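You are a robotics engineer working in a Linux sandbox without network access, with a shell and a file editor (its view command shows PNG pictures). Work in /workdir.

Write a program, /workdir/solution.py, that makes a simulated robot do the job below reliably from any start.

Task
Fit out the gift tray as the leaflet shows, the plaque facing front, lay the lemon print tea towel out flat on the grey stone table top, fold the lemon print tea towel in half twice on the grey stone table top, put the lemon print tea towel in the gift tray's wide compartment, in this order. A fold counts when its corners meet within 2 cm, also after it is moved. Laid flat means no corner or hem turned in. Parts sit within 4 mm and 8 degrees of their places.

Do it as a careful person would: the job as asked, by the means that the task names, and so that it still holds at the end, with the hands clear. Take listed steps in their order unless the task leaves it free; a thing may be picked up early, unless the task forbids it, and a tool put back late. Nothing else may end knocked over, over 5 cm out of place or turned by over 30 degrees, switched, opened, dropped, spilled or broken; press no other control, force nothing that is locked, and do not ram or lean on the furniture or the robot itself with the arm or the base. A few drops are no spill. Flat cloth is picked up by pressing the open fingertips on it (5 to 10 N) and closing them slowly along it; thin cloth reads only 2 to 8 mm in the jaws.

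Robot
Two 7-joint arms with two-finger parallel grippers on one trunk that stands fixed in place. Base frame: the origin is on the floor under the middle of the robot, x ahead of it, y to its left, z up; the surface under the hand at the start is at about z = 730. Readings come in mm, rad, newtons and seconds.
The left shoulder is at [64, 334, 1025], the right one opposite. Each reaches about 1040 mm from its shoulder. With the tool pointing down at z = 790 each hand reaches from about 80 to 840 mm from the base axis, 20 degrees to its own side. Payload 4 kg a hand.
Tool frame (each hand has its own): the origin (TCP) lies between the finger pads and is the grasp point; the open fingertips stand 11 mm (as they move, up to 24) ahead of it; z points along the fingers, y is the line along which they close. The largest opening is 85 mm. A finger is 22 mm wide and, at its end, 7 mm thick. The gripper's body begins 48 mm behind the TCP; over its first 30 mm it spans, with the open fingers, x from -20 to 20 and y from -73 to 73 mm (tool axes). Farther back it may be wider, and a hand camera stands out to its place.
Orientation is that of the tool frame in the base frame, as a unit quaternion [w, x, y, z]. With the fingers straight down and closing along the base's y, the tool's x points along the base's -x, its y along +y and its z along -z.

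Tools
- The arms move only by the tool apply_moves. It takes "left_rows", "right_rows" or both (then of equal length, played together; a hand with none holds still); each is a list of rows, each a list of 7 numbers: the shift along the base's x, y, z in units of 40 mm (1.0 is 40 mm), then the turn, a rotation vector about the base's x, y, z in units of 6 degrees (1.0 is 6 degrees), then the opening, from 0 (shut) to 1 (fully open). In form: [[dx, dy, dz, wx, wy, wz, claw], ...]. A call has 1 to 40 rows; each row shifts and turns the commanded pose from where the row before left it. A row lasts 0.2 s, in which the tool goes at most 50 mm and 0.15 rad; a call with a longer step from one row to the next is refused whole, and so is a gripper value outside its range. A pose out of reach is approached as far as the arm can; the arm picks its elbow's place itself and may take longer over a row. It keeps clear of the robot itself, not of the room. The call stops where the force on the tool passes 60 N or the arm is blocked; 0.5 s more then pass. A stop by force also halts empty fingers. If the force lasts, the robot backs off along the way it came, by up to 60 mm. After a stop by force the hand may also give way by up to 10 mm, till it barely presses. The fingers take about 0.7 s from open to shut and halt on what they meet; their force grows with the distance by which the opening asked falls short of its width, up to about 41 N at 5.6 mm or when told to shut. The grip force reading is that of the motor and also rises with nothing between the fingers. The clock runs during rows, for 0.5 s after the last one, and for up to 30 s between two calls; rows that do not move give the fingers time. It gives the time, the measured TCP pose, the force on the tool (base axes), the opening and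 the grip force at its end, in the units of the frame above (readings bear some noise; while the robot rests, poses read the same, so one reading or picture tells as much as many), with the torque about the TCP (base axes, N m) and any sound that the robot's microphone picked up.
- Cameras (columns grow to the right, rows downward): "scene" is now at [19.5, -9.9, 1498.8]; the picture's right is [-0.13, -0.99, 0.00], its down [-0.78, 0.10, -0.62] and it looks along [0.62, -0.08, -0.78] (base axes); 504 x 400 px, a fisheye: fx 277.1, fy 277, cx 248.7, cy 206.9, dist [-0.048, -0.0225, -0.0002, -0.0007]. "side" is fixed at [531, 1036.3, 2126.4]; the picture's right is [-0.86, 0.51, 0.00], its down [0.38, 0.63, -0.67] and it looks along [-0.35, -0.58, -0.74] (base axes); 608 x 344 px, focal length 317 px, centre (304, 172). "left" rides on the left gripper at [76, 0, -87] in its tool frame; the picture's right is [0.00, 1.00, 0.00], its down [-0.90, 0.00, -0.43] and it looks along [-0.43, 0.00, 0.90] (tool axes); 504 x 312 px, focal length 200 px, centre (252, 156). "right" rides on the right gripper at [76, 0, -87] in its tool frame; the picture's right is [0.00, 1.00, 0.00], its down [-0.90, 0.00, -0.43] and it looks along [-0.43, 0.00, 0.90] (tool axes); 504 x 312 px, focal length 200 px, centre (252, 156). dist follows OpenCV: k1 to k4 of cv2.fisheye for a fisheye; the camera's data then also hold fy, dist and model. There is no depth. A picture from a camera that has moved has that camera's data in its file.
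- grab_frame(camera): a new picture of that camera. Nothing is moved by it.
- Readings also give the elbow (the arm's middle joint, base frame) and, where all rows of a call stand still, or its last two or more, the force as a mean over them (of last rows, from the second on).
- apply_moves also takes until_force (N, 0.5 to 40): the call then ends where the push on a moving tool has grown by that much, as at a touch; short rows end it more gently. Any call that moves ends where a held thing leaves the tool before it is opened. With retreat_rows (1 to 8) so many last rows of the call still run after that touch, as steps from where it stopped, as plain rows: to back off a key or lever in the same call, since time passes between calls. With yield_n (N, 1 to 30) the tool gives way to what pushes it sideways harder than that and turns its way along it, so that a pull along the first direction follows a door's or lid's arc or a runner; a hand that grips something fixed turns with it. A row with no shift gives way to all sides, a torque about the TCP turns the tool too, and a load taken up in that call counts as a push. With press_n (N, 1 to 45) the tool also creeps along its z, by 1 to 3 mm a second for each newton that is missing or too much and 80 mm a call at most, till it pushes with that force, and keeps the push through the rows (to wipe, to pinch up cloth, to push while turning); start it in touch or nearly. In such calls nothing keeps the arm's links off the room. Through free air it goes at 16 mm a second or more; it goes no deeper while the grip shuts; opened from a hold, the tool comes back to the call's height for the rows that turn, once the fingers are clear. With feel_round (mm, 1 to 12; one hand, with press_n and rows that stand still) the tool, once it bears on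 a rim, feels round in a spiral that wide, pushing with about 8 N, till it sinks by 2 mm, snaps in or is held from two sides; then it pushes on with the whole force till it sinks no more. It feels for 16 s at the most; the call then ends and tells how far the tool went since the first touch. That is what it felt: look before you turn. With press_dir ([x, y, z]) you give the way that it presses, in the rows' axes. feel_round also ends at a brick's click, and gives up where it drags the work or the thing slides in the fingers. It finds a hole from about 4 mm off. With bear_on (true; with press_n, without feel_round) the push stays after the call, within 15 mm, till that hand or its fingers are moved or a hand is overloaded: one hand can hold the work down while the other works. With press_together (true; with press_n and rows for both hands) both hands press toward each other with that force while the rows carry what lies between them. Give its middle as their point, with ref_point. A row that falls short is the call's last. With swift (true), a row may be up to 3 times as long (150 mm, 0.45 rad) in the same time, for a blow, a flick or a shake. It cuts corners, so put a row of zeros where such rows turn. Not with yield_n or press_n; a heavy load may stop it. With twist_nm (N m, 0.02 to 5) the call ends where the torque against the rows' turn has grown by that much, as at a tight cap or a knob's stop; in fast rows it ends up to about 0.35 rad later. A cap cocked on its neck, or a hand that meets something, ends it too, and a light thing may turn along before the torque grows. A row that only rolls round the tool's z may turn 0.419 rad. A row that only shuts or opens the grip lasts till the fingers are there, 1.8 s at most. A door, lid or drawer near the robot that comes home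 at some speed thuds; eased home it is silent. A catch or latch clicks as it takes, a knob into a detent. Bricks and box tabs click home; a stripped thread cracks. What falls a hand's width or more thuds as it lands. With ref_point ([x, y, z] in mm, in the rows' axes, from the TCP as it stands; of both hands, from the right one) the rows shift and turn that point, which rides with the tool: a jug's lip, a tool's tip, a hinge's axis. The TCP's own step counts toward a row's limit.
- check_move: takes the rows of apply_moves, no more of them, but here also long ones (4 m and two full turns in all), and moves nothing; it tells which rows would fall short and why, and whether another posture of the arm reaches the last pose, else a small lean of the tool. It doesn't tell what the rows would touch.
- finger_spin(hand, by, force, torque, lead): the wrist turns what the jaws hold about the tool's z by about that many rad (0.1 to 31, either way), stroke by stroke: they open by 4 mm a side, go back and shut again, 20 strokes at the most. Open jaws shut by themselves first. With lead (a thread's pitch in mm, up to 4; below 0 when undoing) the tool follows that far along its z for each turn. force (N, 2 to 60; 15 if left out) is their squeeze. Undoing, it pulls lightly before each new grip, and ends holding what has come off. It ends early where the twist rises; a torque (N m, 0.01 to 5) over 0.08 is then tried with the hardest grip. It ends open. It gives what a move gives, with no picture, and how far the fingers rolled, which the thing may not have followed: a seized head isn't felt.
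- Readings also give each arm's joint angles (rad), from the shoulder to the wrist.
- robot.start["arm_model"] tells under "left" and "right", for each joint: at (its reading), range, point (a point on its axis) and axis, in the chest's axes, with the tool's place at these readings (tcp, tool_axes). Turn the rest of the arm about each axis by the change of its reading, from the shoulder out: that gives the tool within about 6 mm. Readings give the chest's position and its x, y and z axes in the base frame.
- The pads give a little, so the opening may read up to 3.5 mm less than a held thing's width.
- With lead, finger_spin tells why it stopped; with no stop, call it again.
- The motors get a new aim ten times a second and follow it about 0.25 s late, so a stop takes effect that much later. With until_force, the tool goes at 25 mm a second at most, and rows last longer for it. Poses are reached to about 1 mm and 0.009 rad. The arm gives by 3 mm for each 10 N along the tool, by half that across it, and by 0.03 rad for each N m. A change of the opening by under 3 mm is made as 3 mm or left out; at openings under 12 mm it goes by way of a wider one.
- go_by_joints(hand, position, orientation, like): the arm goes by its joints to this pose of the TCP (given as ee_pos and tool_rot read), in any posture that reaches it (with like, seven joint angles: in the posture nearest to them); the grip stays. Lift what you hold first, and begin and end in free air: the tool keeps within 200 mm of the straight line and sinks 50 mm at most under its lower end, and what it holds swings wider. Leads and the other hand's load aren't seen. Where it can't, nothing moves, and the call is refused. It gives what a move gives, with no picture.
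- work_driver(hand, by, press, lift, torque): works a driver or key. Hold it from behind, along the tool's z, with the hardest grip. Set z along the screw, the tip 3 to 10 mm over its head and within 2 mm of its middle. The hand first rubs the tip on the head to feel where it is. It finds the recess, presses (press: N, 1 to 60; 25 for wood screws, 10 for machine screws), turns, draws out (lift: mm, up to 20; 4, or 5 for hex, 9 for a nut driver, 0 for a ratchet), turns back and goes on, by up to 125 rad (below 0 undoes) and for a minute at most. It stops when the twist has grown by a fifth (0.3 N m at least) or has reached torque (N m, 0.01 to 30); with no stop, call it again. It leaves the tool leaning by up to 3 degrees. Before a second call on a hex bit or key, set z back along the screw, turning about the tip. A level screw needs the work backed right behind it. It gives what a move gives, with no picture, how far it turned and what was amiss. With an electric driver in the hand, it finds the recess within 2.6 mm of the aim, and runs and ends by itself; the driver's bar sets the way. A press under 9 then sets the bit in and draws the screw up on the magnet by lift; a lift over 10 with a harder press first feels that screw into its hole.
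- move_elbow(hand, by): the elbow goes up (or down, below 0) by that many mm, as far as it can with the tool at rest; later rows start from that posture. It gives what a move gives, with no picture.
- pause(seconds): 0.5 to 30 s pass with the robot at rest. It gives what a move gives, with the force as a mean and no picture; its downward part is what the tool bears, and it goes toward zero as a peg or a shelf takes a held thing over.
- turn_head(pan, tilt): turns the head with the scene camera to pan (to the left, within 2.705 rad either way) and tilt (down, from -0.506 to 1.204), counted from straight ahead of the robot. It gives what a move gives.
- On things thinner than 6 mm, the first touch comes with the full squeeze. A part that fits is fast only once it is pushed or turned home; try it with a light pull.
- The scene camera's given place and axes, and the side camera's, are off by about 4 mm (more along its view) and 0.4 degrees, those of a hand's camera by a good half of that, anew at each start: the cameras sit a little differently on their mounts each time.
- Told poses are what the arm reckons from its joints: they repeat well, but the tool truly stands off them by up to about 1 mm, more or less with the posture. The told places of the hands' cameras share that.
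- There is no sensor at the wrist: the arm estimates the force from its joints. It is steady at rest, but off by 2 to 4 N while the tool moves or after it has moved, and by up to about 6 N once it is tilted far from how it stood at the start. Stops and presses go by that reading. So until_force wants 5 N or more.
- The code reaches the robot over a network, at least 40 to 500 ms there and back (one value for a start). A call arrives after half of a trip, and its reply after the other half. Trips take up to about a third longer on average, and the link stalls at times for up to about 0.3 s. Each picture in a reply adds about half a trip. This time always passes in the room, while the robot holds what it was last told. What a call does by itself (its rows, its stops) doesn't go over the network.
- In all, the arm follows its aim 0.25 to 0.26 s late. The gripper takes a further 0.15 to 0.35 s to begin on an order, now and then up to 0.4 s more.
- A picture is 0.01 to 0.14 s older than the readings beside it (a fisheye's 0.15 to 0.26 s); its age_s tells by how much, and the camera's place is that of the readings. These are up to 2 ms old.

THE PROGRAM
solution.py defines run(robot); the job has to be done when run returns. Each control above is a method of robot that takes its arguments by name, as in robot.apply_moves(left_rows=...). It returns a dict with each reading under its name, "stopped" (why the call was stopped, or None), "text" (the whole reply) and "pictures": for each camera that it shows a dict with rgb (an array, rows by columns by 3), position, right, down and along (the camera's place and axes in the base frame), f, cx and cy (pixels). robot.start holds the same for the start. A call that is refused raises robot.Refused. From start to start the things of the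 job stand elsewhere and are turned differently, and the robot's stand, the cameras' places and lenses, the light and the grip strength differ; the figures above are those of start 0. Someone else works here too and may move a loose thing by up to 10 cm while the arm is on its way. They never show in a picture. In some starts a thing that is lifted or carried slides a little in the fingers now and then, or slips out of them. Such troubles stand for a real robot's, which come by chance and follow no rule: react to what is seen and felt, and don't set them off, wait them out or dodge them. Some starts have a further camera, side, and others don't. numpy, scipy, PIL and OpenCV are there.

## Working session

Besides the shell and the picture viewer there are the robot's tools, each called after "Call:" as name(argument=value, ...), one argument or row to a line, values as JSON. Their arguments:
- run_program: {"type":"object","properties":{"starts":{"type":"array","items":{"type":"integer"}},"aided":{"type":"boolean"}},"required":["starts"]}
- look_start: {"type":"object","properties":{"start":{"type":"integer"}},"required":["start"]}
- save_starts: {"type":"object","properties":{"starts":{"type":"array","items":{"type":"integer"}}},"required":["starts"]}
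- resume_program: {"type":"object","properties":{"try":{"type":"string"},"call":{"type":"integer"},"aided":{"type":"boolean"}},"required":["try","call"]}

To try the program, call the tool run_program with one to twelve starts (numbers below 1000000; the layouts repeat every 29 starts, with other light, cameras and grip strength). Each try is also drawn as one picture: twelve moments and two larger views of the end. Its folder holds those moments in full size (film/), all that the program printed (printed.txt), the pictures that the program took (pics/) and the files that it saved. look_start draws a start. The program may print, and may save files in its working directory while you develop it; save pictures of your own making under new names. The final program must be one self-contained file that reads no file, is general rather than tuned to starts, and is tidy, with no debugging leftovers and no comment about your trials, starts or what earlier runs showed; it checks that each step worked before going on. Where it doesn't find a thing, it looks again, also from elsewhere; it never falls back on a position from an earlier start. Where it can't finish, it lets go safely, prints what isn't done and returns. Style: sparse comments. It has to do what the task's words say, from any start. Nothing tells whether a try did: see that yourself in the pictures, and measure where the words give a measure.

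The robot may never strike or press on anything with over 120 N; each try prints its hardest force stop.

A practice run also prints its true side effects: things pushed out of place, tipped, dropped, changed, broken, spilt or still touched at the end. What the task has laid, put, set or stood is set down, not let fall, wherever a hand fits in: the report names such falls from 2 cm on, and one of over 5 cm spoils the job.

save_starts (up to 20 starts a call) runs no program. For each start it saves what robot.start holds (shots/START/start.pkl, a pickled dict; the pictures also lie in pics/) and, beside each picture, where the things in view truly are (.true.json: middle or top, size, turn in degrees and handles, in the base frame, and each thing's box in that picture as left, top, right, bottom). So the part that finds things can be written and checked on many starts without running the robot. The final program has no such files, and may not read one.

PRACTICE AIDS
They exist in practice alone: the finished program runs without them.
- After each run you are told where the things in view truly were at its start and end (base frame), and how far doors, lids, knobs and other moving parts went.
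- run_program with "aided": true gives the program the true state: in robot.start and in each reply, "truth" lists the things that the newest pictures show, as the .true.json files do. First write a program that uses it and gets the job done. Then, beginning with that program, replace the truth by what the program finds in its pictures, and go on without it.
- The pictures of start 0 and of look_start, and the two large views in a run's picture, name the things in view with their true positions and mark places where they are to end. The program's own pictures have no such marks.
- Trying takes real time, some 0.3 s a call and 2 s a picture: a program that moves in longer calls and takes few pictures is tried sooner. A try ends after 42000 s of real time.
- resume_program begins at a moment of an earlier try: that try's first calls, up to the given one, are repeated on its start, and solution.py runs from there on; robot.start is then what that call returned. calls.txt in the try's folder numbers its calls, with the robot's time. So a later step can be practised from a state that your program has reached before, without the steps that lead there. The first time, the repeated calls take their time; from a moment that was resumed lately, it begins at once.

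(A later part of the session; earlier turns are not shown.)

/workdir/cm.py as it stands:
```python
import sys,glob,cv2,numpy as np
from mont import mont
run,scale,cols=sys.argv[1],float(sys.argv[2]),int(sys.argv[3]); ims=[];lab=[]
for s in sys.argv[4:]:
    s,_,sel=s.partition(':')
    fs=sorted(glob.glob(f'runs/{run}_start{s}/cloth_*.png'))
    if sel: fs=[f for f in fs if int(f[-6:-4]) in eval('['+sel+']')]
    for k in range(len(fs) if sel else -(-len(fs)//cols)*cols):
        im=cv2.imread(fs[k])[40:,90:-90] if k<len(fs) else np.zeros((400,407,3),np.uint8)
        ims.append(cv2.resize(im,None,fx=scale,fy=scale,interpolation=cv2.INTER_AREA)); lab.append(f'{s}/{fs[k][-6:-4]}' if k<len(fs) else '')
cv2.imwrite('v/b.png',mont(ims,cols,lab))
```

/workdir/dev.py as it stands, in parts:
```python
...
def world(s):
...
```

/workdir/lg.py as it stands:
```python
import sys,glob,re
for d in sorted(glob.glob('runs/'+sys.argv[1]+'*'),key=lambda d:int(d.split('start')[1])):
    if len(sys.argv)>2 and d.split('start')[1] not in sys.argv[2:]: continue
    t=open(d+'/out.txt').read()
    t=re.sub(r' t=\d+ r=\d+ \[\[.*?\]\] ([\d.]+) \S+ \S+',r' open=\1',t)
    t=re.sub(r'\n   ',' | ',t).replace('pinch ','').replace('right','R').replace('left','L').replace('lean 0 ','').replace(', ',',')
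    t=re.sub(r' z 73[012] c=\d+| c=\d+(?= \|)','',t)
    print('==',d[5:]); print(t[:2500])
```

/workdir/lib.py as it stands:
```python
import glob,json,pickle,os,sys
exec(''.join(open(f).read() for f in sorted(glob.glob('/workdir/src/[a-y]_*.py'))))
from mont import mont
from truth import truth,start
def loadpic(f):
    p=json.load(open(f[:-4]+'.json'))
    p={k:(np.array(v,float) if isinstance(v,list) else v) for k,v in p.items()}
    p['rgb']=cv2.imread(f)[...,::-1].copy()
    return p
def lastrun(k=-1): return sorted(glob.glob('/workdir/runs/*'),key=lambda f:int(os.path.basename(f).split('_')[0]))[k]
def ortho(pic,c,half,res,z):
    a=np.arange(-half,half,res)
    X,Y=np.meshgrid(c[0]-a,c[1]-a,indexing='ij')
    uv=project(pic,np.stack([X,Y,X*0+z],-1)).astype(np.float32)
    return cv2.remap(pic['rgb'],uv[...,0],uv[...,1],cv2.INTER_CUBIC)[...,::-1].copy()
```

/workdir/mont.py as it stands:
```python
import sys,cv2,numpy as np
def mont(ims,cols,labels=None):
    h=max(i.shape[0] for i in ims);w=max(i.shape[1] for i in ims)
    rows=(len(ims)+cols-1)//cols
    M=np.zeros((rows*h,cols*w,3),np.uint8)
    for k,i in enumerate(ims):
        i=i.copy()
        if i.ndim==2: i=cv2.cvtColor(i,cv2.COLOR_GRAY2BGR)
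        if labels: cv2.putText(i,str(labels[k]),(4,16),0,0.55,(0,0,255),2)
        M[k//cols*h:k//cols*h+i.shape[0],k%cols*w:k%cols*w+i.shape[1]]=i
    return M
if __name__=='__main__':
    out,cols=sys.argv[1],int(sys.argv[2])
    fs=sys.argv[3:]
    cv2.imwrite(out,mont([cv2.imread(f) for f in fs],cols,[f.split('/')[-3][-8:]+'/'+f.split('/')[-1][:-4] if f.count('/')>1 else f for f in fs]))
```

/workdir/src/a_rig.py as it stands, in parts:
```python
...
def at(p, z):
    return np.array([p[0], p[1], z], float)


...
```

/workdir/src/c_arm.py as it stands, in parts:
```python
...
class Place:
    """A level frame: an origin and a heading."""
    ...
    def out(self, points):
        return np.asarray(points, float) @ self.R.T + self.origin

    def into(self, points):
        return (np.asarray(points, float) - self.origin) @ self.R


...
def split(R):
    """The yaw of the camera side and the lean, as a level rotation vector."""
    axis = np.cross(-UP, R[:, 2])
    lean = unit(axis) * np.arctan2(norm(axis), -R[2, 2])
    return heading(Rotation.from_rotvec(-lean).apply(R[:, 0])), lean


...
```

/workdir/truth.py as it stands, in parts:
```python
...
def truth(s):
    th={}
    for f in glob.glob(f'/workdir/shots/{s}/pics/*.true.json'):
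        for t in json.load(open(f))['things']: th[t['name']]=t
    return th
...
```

```bash
cd /workdir; python lg.py 010 0 3 4 6 8 10 | cut -c1-210; python cm.py 010 0.62 7 0 3 4 8 17
```

```text
== 010_start0
key 362 anchor 1 58 bed [320. -30.   0.] -5.0
S1r a=0.32 n=0 c=9 open=0.32 | R 4.8 z 734 | carried [4.8] 
S2l a=0.08 n=0 c=15 open=0.24 | L 4.8 lean 34 z 740 | carried [4.4,4.8] span 313
S3r a=0.37 n=1 c=23 open=0.41 | R 2.4 z 733 | carried [3.2,2.4] span 263
S4r a=0.79 n=2 [375,299,343,296] hem=0.77 c=34 open=0.78 | R 2.8 z 733 | L 4.4 z 734 | carried [3.6,2.8] span 292
S5r a=0.77 n=2 [409,274,339,255] hem=0.74 c=48 open=0.76 | R 3.2 z 733 | L 3.6 z 735 | carried [3.6,3.2] span 323
S6r a=0.75 n=1 [428,227,386,291] hem=0.54 c=62 open=0.75 | R 4.0 z 734 | L 3.2 z 734 | carried [2.8,3.6] span 331
S7r a=0.74 n=1 [423,222,383,287] hem=0.53 c=76 open=0.72 | R 2.4 z 734 | L 4.4 z 734 | carried [4.0,2.4] span 326
Traceback (most recent call last):
  File "solution.py",line 1144,in run |  try: f(robot) |       ~^^^^^^^
  File "solution.py",line 1173,in run |  cloth=g.spread(5)
  File "solution.py",line 1062,in spread |  raise Trouble("the towel does not come to lie flat")
<run_path>.Trouble: the towel does not come to lie flat


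== 010_start3
key 174 anchor 1 58 bed [230.   0.   0.] 0.0
S1r a=0.29 n=0 c=8 open=0.3 | R 3.2 z 733 | carried [3.2] 
S2l a=0.19 n=1 c=14 open=0.3 | L 2.9 z 733 | carried [2.9,3.2] span 351
S3r a=0.38 n=1 c=22 open=0.48 | R 2.9 z 733 | carried [2.9,2.9] span 375
S4r a=0.69 n=2 c=34 open=0.71 | R 4.4 z 733 | L 4.8 z 733 | carried [2.5,2.1] span 363
S5r a=0.61 n=1 c=49 open=0.63 | R 4.0 z 736 | L 2.9 z 733 | carried [2.9,4.0] span 363
S6r a=0.90 n=2 [406,291,452,262] hem=0.86 c=61 open=0.91 | R 2.9 z 733 | L 2.9 z 733 | carried [2.9,2.9] span 414
S7r a=0.79 n=1 [450,241,446,215] hem=0.68 c=74 open=0.8 | R 2.9 z 733 | L 2.9 z 733 | carried [2.5,2.9] span 395
Traceback (most recent call last):
  File "solution.py",line 1144,in run |  try: f(robot) |       ~^^^^^^^
  File "solution.py",line 1173,in run |  cloth=g.spread(5)
  File "solution.py",line 1062,in spread |  raise Trouble("the towel does not come to lie flat")
<run_path>.Trouble: the towel does not come to lie flat


== 010_start4
key 394 anchor 1 58 bed [220.  10.   0.] 0.0
S1r a=0.33 n=1 c=7 open=0.33 | R 13.6 z 734 | carried [10.4] 
S2l a=0.17 n=1 c=13 open=0.3 | L 2.9 lean 10 z 733 | carried [2.9,10.4] span 341
S3r a=0.34 n=0 c=21 open=0.43 | R 3.2 z 735 | carried [2.9,3.2] span 329
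S4r a=0.79 n=2 [384,234,392,313] hem=0.75 c=32 open=0.8 | R 3.2 z 734 | L 3.5 z 733 | carried [2.9,3.2] span 373
S5r a=0.77 n=1 [410,221,418,288] hem=0.68 c=46 open=0.77 | R 2.9 z 733 | L 3.5 lean 6 z 733 | carried [3.5,2.9] span 369
S6r a=0.91 n=1 [432,277,445,301] hem=0.77 c=59 open=0.9 | R 4.8 z 733 | L 2.9 z 733 | carried [2.4,2.4] span 362
S7r a=0.96 n=4 [462,291,446,296] hem=0.92 c=73 open=0.97 | R 3.5 z 733 | L 2.9 lean 2 z 733 | carried [2.9,2.4] span 404
Traceback (most recent call last):
  File "solution.py",line 1144,in run |  try: f(robot) |       ~^^^^^^^
  File "solution.py",line 1173,in run |  cloth=g.spread(5)
  File "solution.py",line 1062,in spread |  raise Trouble("the towel does not come to lie flat")
<run_path>.Trouble: the towel does not come to lie flat


== 010_start6
key 101 anchor 1 50 bed [230.  15.   0.] 0.0
S1r a=0.30 n=1 c=8 open=0.3 | R 2.9 lean 4 z 734 | carried [2.9] 
S2l a=0.21 n=1 c=14 open=0.25 | L 0.0 z 735 c=17
S3l a=0.28 n=1 c=21 open=0.25 | L 0.0 z 735 c=24
S4l a=0.26 n=1 c=28 open=0.24 | L 0.8 z 736 | put_down Trouble: no hold on a corner of the towel
  ! 34 ['R hand out of reach,approached as far as the arm can: row 12 (row 12: the arm would meet the other arm; short by 5.0 mm and 0.052 rad)']
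  ! 36 ['R hand out of reach,approached as far as the arm can: row 3 (row 3: the arm would meet the other arm; short by 19.0 mm and 0.07 rad)']
  ! 38 ['R hand out of reach,approached as far as the arm can: row 3 (row 3: the arm would meet the other arm; short by 20.0 mm and 0.035 rad)'] |                                                                
  File "solution.py",line 1071,in put_down |  self.travel(h,*self.holding(h,spot,self.arm[h].azimuth(spot)),self.pos(h)[2],step=30) |  ~~~~~~~~~~~^^^^^^^^^^^^^^^^^^^^^^^^^^^^^^^^^^^^^^^^^^^^^^^^^^^^^^^^^^^^^^^^
  File "solution.py",line 373,in travel |  raise Trouble(f"the {h} hand does not get to {np.round(p)}")
<run_path>.Trouble: the R hand does not get to [ 473. -199.  778.]


== 010_start8
key 63 anchor 1 58 bed [230. -10.   0.] 0.0
S1r a=0.30 n=0 c=6 open=0.3 | R 4.5 z 734 | carried [3.8] 
S2l a=0.20 n=1 c=13 open=0.25 | L 3.2 z 733 | carried [3.2,3.8] span 315
S3r a=0.17 n=0 c=22 open=0.3 | R 3.2 z 733 | carried [2.9,3.2] span 230
S4r a=0.67 n=2 c=34 open=0.67 | R 2.9 lean 2 z 733 | L 11.5 z 733 | carried [2.9,2.9] span 334
S5r a=0.84 n=2 [420,270,393,286] hem=0.89 c=46 open=0.83 | R 2.9 z 733 | L 2.9 z 733 | carried [2.9,2.9] span 264
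S6r a=0.74 n=1 [373,309,304,252] hem=0.81 c=60 open=0.74 | R 2.9 z 733 | L 5.1 z 734 | carried [4.8,2.9] span 261
S7r a=0.79 n=3 [450,317,314,260] hem=0.89 c=74 open=0.8 | R 3.5 z 733 | L 2.9 | carried [2.9,2.6] span 335
Traceback (most recent call last):
  File "solution.py",line 1144,in run |  try: f(robot) |       ~^^^^^^^
  File "solution.py",line 1173,in run |  cloth=g.spread(5)
  File "solution.py",line 1062,in spread |  raise Trouble("the towel does not come to lie flat")
<run_path>.Trouble: the towel does not come to lie flat


== 010_start10
key 42 anchor 1 58 bed [230. -35.   0.] 0.0
S1r a=0.31 n=1 c=7 open=0.29 | R 4.3 z 735 | carried [4.3] 
S2l a=0.14 n=1 c=15 open=0.22 | L 3.2 z 733 | carried [2.9,4.3] span 309
S3r a=0.17 n=0 c=25 open=0.28 | R 3.2 z 735 | carried [3.2,3.2] span 272
S4r a=0.48 n=1 c=34 open=0.48 | R 4.0 z 734 | carried [3.6] 
S5l a=0.16 n=1 c=40 open=0.21 | L 3.2 z 734 | carried [3.2,3.6] span 291
S6r a=0.20 n=0 c=49 open=0.22
S7r a=0.17 n=0 c=51 open=0.22 | R 10.4 z 740 | carried [3.2,2.9] span 138
S8r a=0.30 n=0 c=61 open=0.3 | R 14.0 z 736 | carried [13.7] 
S9l a=0.14 n=0 c=68 open=0.2 | L 4.3 z 736 | carried [3.6,13.7] span 255
S10r a=0.28 n=0 c=76 open=0.35 | R 5.8 z 734 | carried [3.2,2.9] span 252
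S11r a=0.34 n=1 c=86 open=0.34 | R 4.3 z 735 | carried [3.6] 
S12l a=0.16 n=1 c=93 open=0.23 | L 12.2 z 736 | carried [11.9,3.6] span 316
S13r a=0.39 n=2 c=102 open=0.41 | R 3.2 z 734 | carried [11.9,3.2] span 286
S14r a=0.60 n=1 c=113 open=0.58 | R 4.0 z 734 | carried [3.6] 
S15l a=0.39 n=0 c=120 open=0.39 | L 10.4 z 735 | carried [4.7,3.6] span 373
S16r a=0.41 n=0 c=128 open=0.44 | R 4.3 z 733 | carried [4.3,2.5] span 360
Traceback (most recent call last):
  File "solution.py",line 1144,in run |  try: f(robot) |       ~^^^^^^^
  File "solution.py",line 1173,in run |  cloth=g.spread(5)
  File "solution.py",line 1062,in spread |  raise Trouble("the towel does not come to lie flat")
<run_path>.Trouble: the towel does not come to lie flat
```

View /workdir/v/b.png

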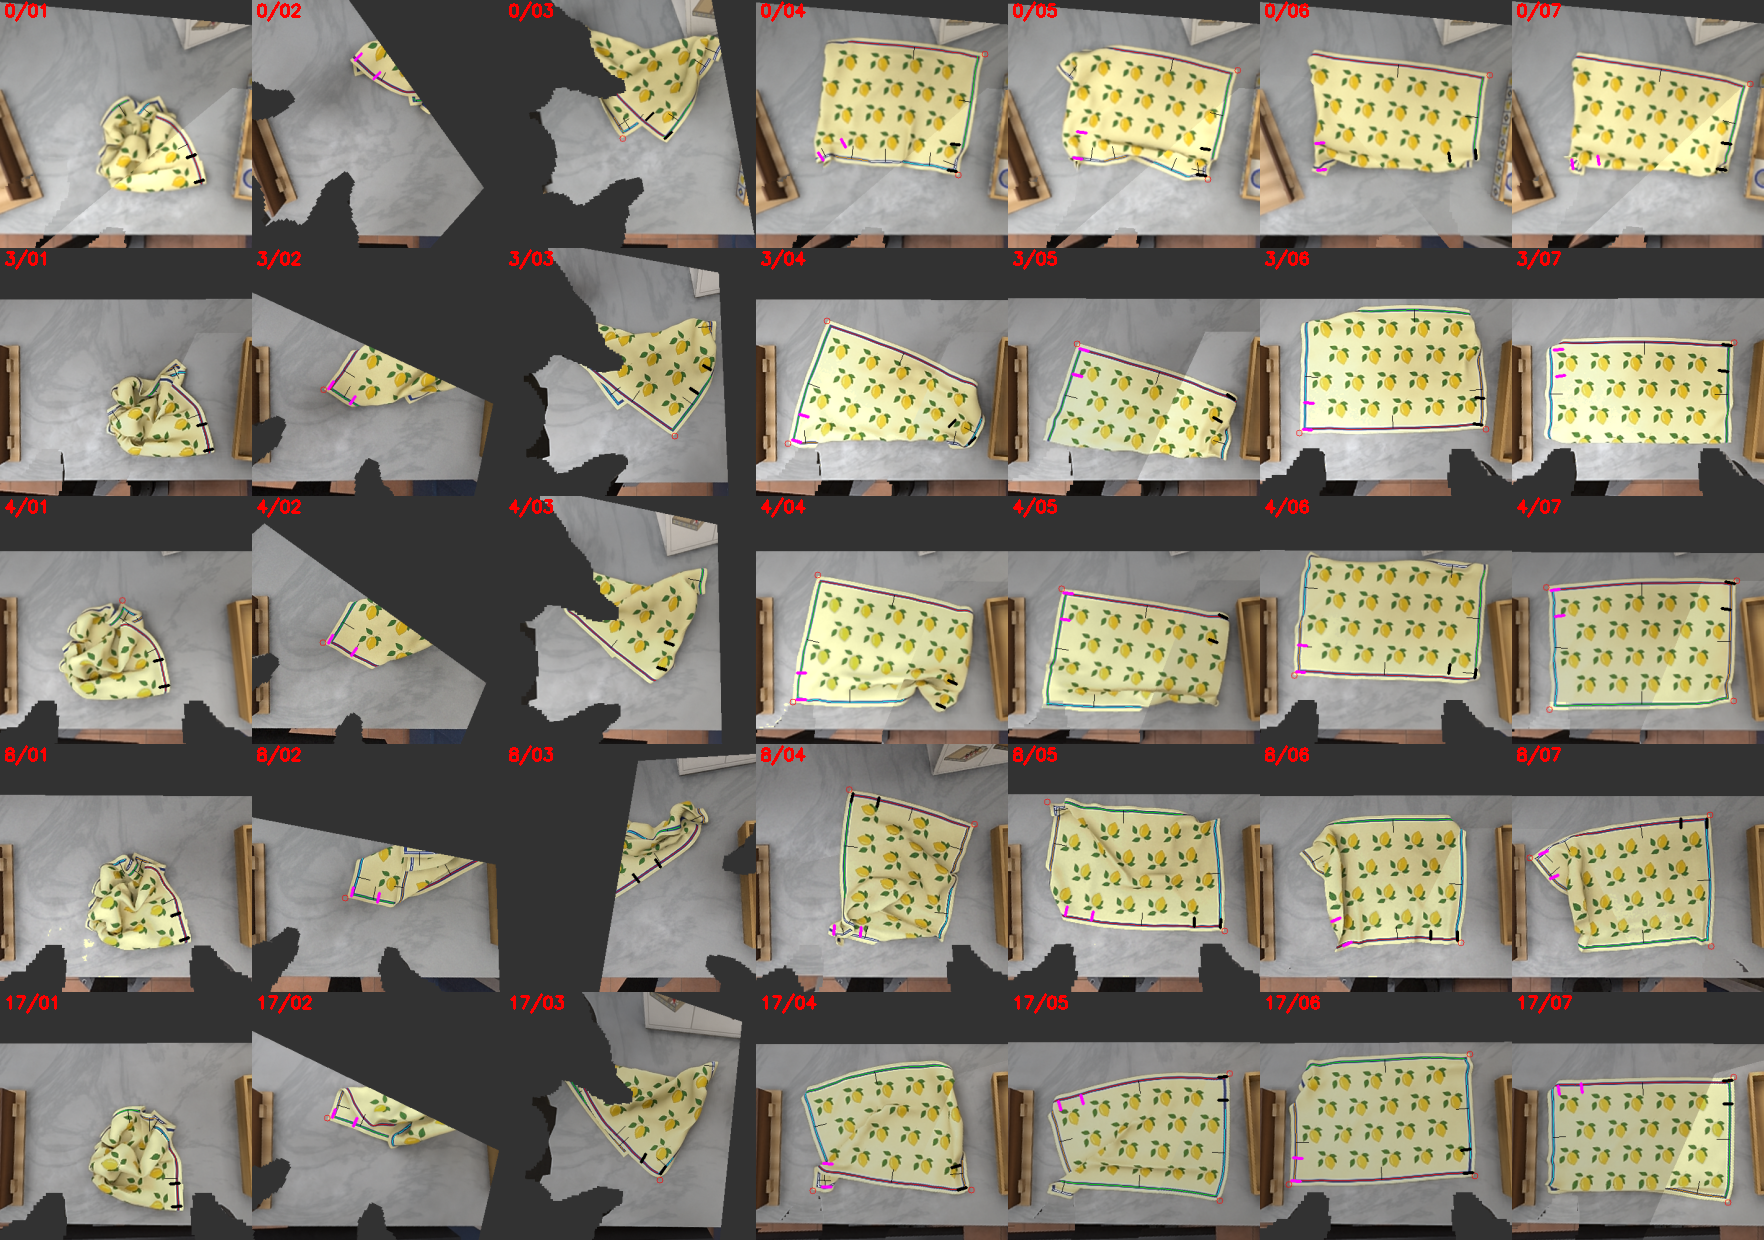

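```bash
cd /workdir; nproc; for d in runs/00[4-8]* runs/010_start{4,10}; do echo $d $(grep -o 't=[0-9]* r=[0-9]*' $d/out.txt | tail -1); done | head -30; python lg.py 010 12 14 17 19 22 27 | grep -v 'File\|Trace\|Trouble\|^$' | sed 's/ z 73[0-9]//g; s/carried //g' | cut -c1-130; python cm.py 010 0.55 8 12:1,2,3,4,5,6,7,8 14:1,2,3,4,5,6,7,7 19:1,2,3,4,5,6,7 27:1,2,3,4,5,6,7 6:1,2 22:1,2,3,4,5,6,7,8 10:1,2,3,4,5,6,7,8
```

```text
2
runs/004_start1
runs/005_start13
runs/005_start23
runs/005_start9
runs/006_start0
runs/006_start1
runs/006_start11
runs/006_start13
runs/006_start14
runs/006_start20
runs/006_start6
runs/006_start8
runs/007_start0 t=96 r=525
runs/007_start11 t=63 r=265
runs/007_start6 t=90 r=488
runs/007_start8 t=92 r=435
runs/008_start8 t=135 r=728
runs/010_start4 t=250 r=1217
runs/010_start10 t=433 r=2539
== 010_start12
key 307 anchor 1 58 bed [240.  20.   0.] 0.0
S1r a=0.29 n=0 c=10 open=0.3 | R 11.8 lean 4 | [11.8] 
S2l a=0.13 n=2 c=17 open=0.25 | L 3.0 | [3.0,11.8] span 333
S3r a=0.31 n=3 c=26 open=0.38 | R 3.7 | [2.2,3.0] span 268
S4r a=0.16 n=0 c=37 open=0.2 | R 3.7 | [3.3] 
S5l a=0.14 n=0 c=43 open=0.25 | L 4.4 lean 2 | [4.4,3.7] span 330
S6r a=0.37 n=2 c=51 open=0.44 | R 3.0 | [4.4,3.0] span 314
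S7r a=0.49 n=1 c=62 open=0.54 | R 3.3 | [2.2] 
S8l a=0.27 n=1 c=68 open=0.36 | L 3.0 | [3.0,2.2] span 411
S9r a=0.41 n=1 c=76 open=0.49 | R 5.5 | [3.0,2.2] span 359
S10r a=0.93 n=4 [450,314,424,296] hem=1.00 c=87 open=0.96 | R 3.0 | L 3.0 | [3.0,3.0] span 407
S11r a=0.72 n=1 [425,237,417,241] hem=0.46 c=99 open=0.75 | R 3.7 | L 3.0 | [3.0,3.7] span 355
== 010_start14
key 227 anchor 1 58 bed [230.  10.   0.] 0.0
S1r a=0.31 n=1 c=6 open=0.3 | R 4.3 lean 22 | [2.9] 
S2l a=0.14 n=0 c=13 open=0.25 | L 13.9 | [13.9,3.6] span 310
S3r a=0.43 n=1 c=21 open=0.5 | R 2.9 | [13.7,2.9] span 325
S4r a=0.66 n=1 c=32 open=0.65 | R 4.1 | L 2.9 | [2.9,4.1] span 297
S5r a=0.79 n=1 [354,267,329,318] hem=0.91 c=44 open=0.79 | R 10.1 | L 2.9 | [2.9,3.6] span 290
S6r a=0.80 n=2 [388,249,328,317] hem=0.92 c=59 open=0.8 | R 3.6 lean 10 | L 2.9 | [2.9,3.1] span 278
S7r a=0.72 n=1 [327,278,308,274] hem=0.84 c=74 open=0.73 | R 6.5 lean 16 | L 3.1 | [3.6,3.1] span 254
== 010_start17
key 281 anchor 1 50 bed [230. -10.   0.] 0.0
S1r a=0.30 n=0 c=7 open=0.3 | R 3.6 lean 26 | [2.9] 
S2l a=0.17 n=1 c=14 open=0.27 | L 2.9 | [2.9,2.9] span 342
S3r a=0.35 n=1 c=22 open=0.45 | R 2.9 lean 4 | [2.9,2.9] span 298
S4r a=0.73 n=2 [344,310,384,247] hem=0.78 c=33 open=0.73 | R 2.9 lean 6 | L 3.2 | [3.2,2.9] span 368
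S5r a=0.81 n=2 [418,310,415,237] hem=0.94 c=47 open=0.83 | R 2.9 | L 2.5 | [2.5,2.9] span 351
S6r a=0.92 n=3 [395,295,451,298] hem=0.89 c=60 open=0.95 | R 2.9 | L 2.5 | [2.5,2.9] span 407
S7r a=0.88 n=2 [423,304,435,270] hem=0.81 c=74 open=0.88 | R 2.9 | L 2.9 | [2.9,2.9] span 369
== 010_start19
key 360 anchor 0 50 bed [280.  45.   0.] 10.0
S1r a=0.26 n=0 c=6 open=0.26 | R 2.4 lean 8 | [2.4] 
S2l a=0.11 n=1 c=12 open=0.26 | L 3.5 lean 6 | [3.3,2.4] span 366
S3r a=0.19 n=1 c=20 open=0.46 | R 3.5 | [3.3,3.5] span 337
S4r a=0.70 n=1 [406,278,354,269] hem=0.44 c=31 open=0.87 | R 3.3 | L 2.9 | [2.4,3.3] span 237
S5r a=0.71 n=0 [392,251,289,284] hem=0.47 c=43 open=0.72 | R 5.5 | L 4.4 | [3.5,3.5] span 296
S6r a=0.70 n=0 c=57 open=0.7 | R 13.6 | L 3.5 | [3.5,4.0] span 300
S7r a=0.63 n=0 c=69 open=0.64 | R 8.8 | L 3.3 | [3.3,7.9] span 319
== 010_start22
key 425 anchor 1 50 bed [230.   5.   0.] 5.0
S1r a=0.31 n=0 c=8 open=0.3 | R 3.8 | [2.4] 
S2l a=0.12 n=1 c=14 open=0.22 | L 3.8 lean 20 | [3.5,2.4] span 309
S3r a=0.43 n=1 c=22 open=0.44 | R 2.4 | [3.5,2.4] span 276
S4r a=0.38 n=0 c=34 open=0.38 | R 2.8 | [2.8] 
S5l a=0.17 n=1 c=40 open=0.26 | L 2.8 lean 2 | [2.8,2.8] span 387
S6r a=0.43 n=1 c=48 open=0.56 | R 2.8 | [2.8,2.8] span 375
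S7r a=0.57 n=2 c=61 open=0.57 | R 2.4 | [2.4] 
S8l a=0.17 n=2 c=67 open=0.24 | L 12.2 lean 4 | [5.2,2.4] span 377
S9r a=0.34 n=2 c=75 open=0.46 | R 2.4 | [5.2,2.4] span 359
S10r a=0.45 n=2 c=88 open=0.45 | R 2.8 | [2.8] 
S11l a=0.24 n=2 c=94 open=0.32 | L 0.0 c=97
S12l a=0.18 n=1 c=104 open=0.32 | L 0.0 c=107
S13l a=0.19 n=2 c=113 open=0.33 | L 2.8 lean 4 | [2.4,2.8] span 367
S14r a=0.35 n=1 c=121 open=0.45 | R 2.8 | [2.4,2.8] span 350
S15r a=0.77 n=1 [453,174,430,314] hem=0.60 c=134 open=0.75 | R 4.5 | L 2.4 lean 16 | [2.4,2.4] span 405
== 010_start27
key 94 anchor 1 58 bed [230. -20.   0.] 0.0
S1r a=0.32 n=0 c=6 open=0.3 | R 4.0 | [3.6] 
S2l a=0.11 n=1 c=13 open=0.23 | L 6.0 | [3.2,3.6] span 304
S3r a=0.20 n=0 c=22 open=0.39 | R 3.2 | [3.2,3.2] span 303
S4r a=0.81 n=1 [357,304,367,305] hem=0.69 c=34 open=0.81 | R 3.6 | L 2.4 | [2.4,3.2] span 242
S5r a=0.74 n=0 [267,296,394,284] hem=0.71 c=46 open=0.73 | R 3.2 | L 4.0 | [3.6,2.8] span 327
S6r a=0.82 n=0 [390,296,362,270] hem=0.76 c=61 open=0.81 | R 4.4 | L 4.0 | [3.2,2.8] span 281
S7r a=0.82 n=1 [322,308,379,305] hem=0.73 c=73 open=0.81 | R 2.8 | L 4.0 | [4.0,2.8] span 302grep: runs/004_start1/out.txt: No such file or directory
grep: runs/005_start13/out.txt: No such file or directory
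grep: runs/005_start23/out.txt: No such file or directory
grep: runs/005_start9/out.txt: No such file or directory
grep: runs/006_start0/out.txt: No such file or directory
grep: runs/006_start1/out.txt: No such file or directory
grep: runs/006_start11/out.txt: No such file or directory
grep: runs/006_start13/out.txt: No such file or directory
grep: runs/006_start14/out.txt: No such file or directory
grep: runs/006_start20/out.txt: No such file or directory
grep: runs/006_start6/out.txt: No such file or directory
grep: runs/006_start8/out.txt: No such file or directory
```

View /workdir/v/b.png

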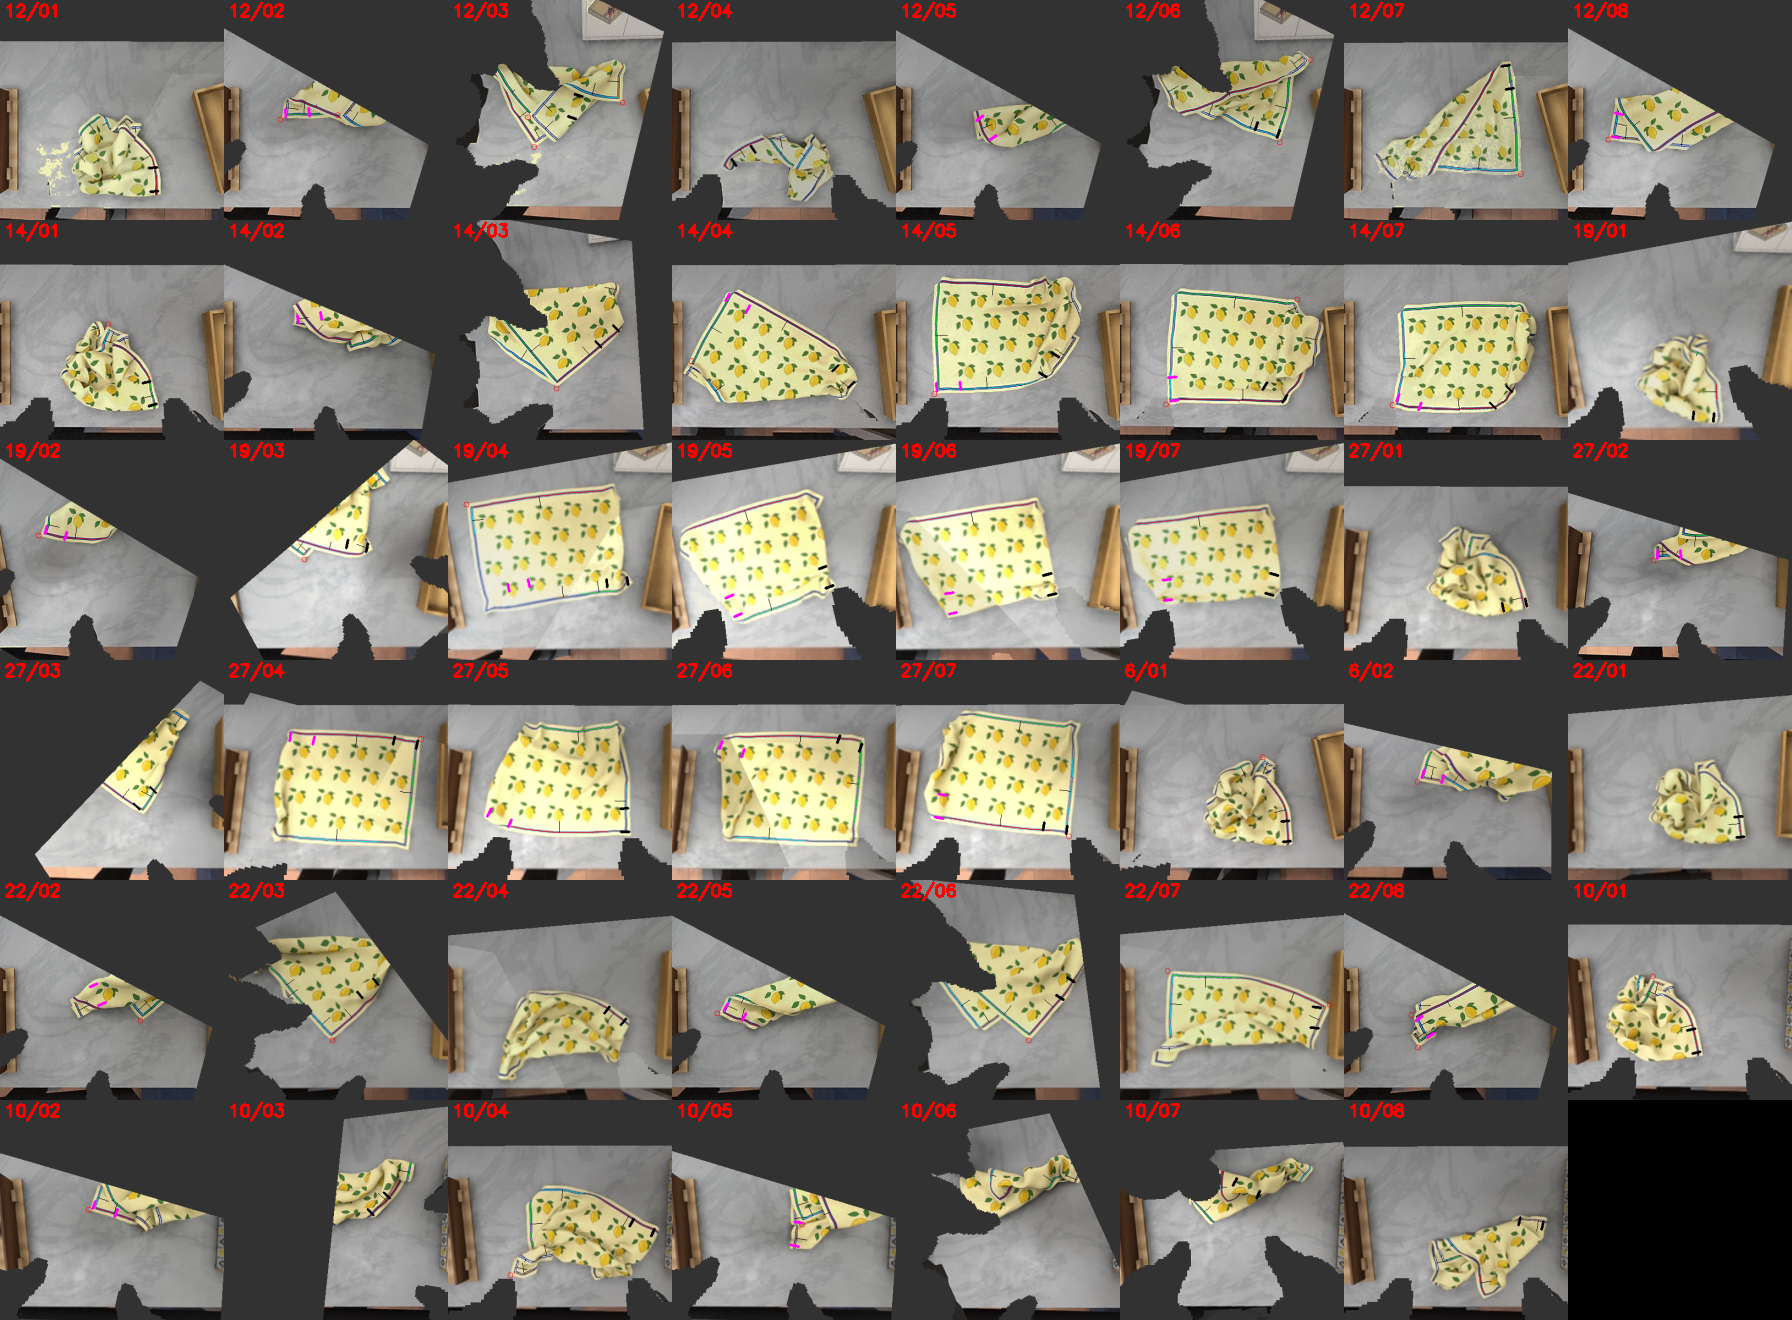

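```bash
cd /workdir; cat > /tmp/lf.py <<'E'
import sys; sys.path.insert(0,'/workdir')
from dev import *
L={}
for s in range(29):
    t=truth(s)
    if 'gift tray leaflet' in t: L[s]=t['gift tray leaflet']
for d in glob.glob('runs/*/log.pkl'):
    s=int(d.split('start')[1].split('/')[0])%29
    if s in L: continue
    for n,a,r,*_ in pickle.load(open(d,'rb')):
        for t in r.get('truth',[]):
            if 'leaflet' in t['name']: L[s]=t
pickle.dump(L,open('leaflets.pkl','wb'))
for s in sorted(L):
    g,t=world(s) ; o=L[s]; pl=Place(at(o['centre'],730),o['yaw']); sz=np.array(o['size'])
    c=g.table.into(pl.out([[a*sz[0]/2,b*sz[1]/2,0] for a in (-1,1) for b in (-1,1)]))[:,:2].round().astype(int)
    c=c[np.argsort(c[:,0])[:2]]; print(s,c[np.argsort(-c[:,1])].tolist(),end='; ')
E
python /tmp/lf.py | grep -v 'no leaflet$' | sed 's/[0-9]* no leaflet//g'; python /tmp/lf.py | tr -d '\n' | sed 's/[0-9]* no leaflet//g'; echo; ls runs/010_start19/pics | head -12;  ls runs/010_start12/pics | head -22 | tr '\n' ' '
python - <<'E'
import cv2,glob,sys
sys.path.insert(0,'/workdir')
from mont import mont
f=lambda s,k:sorted(x for x in glob.glob(f'/workdir/runs/010_start{s}/pics/*.png') if '/000_' not in x)[k]
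fs=[f(19,4),f(19,5),f(12,1),f(12,8),f(8,1),f(27,4)]
cv2.imwrite('/workdir/v/a.png',mont([cv2.resize(cv2.imread(x),(630,390),interpolation=cv2.INTER_CUBIC) for x in fs],3,[x[19:] for x in fs]))
E
```

```text
19 [[475, -147], [461, -567]]; 21 [[496, -79], [511, -499]]; 22 [[526, -123], [519, -543]]; 24 [[489, -12], [460, -431]]; 26 [[521, -77], [469, -494]]; 27 [[572, -44], [477, -453]]; 
0 [[446, -140], [590, -534]]; 1 [[443, -81], [495, -498]]; 3 [[441, -156], [521, -568]]; 4 [[409, -90], [518, -496]]; 6 [[483, -59], [512, -478]]; 7 [[575, -126], [488, -537]]; 8 [[481, -122], [554, -536]]; 10 [[577, -61], [555, -480]]; 11 [[532, -25], [503, -444]]; 12 [[454, -64], [462, -484]]; 13 [[540, -139], [503, -557]]; 14 [[494, -77], [553, -493]]; 15 [[464, -94], [486, -513]]; 16 [[495, -50], [546, -467]]; 17 [[476, -35], [432, -452]]; 18 [[516, -60], [451, -475]]; 19 [[475, -147], [461, -567]]; 21 [[496, -79], [511, -499]]; 22 [[526, -123], [519, -543]]; 24 [[489, -12], [460, -431]]; 26 [[521, -77], [469, -494]]; 27 [[572, -44], [477, -453]]; 
000_left.json
000_left.png
000_right.json
000_right.png
000_scene.json
000_scene.png
000_side.json
000_side.png
005_scene.json
005_scene.png
009_right.json
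009_right.png
000_left.json 000_left.png 000_right.json 000_right.png 000_scene.json 000_scene.png 000_side.json 000_side.png 006_scene.json 006_scene.png 010_right.json 010_right.png 013_right.json 013_right.png 023_left.json 023_left.png 036_right.json 036_right.png 052_right.json 052_right.png 061_left.json 061_left.png 
```

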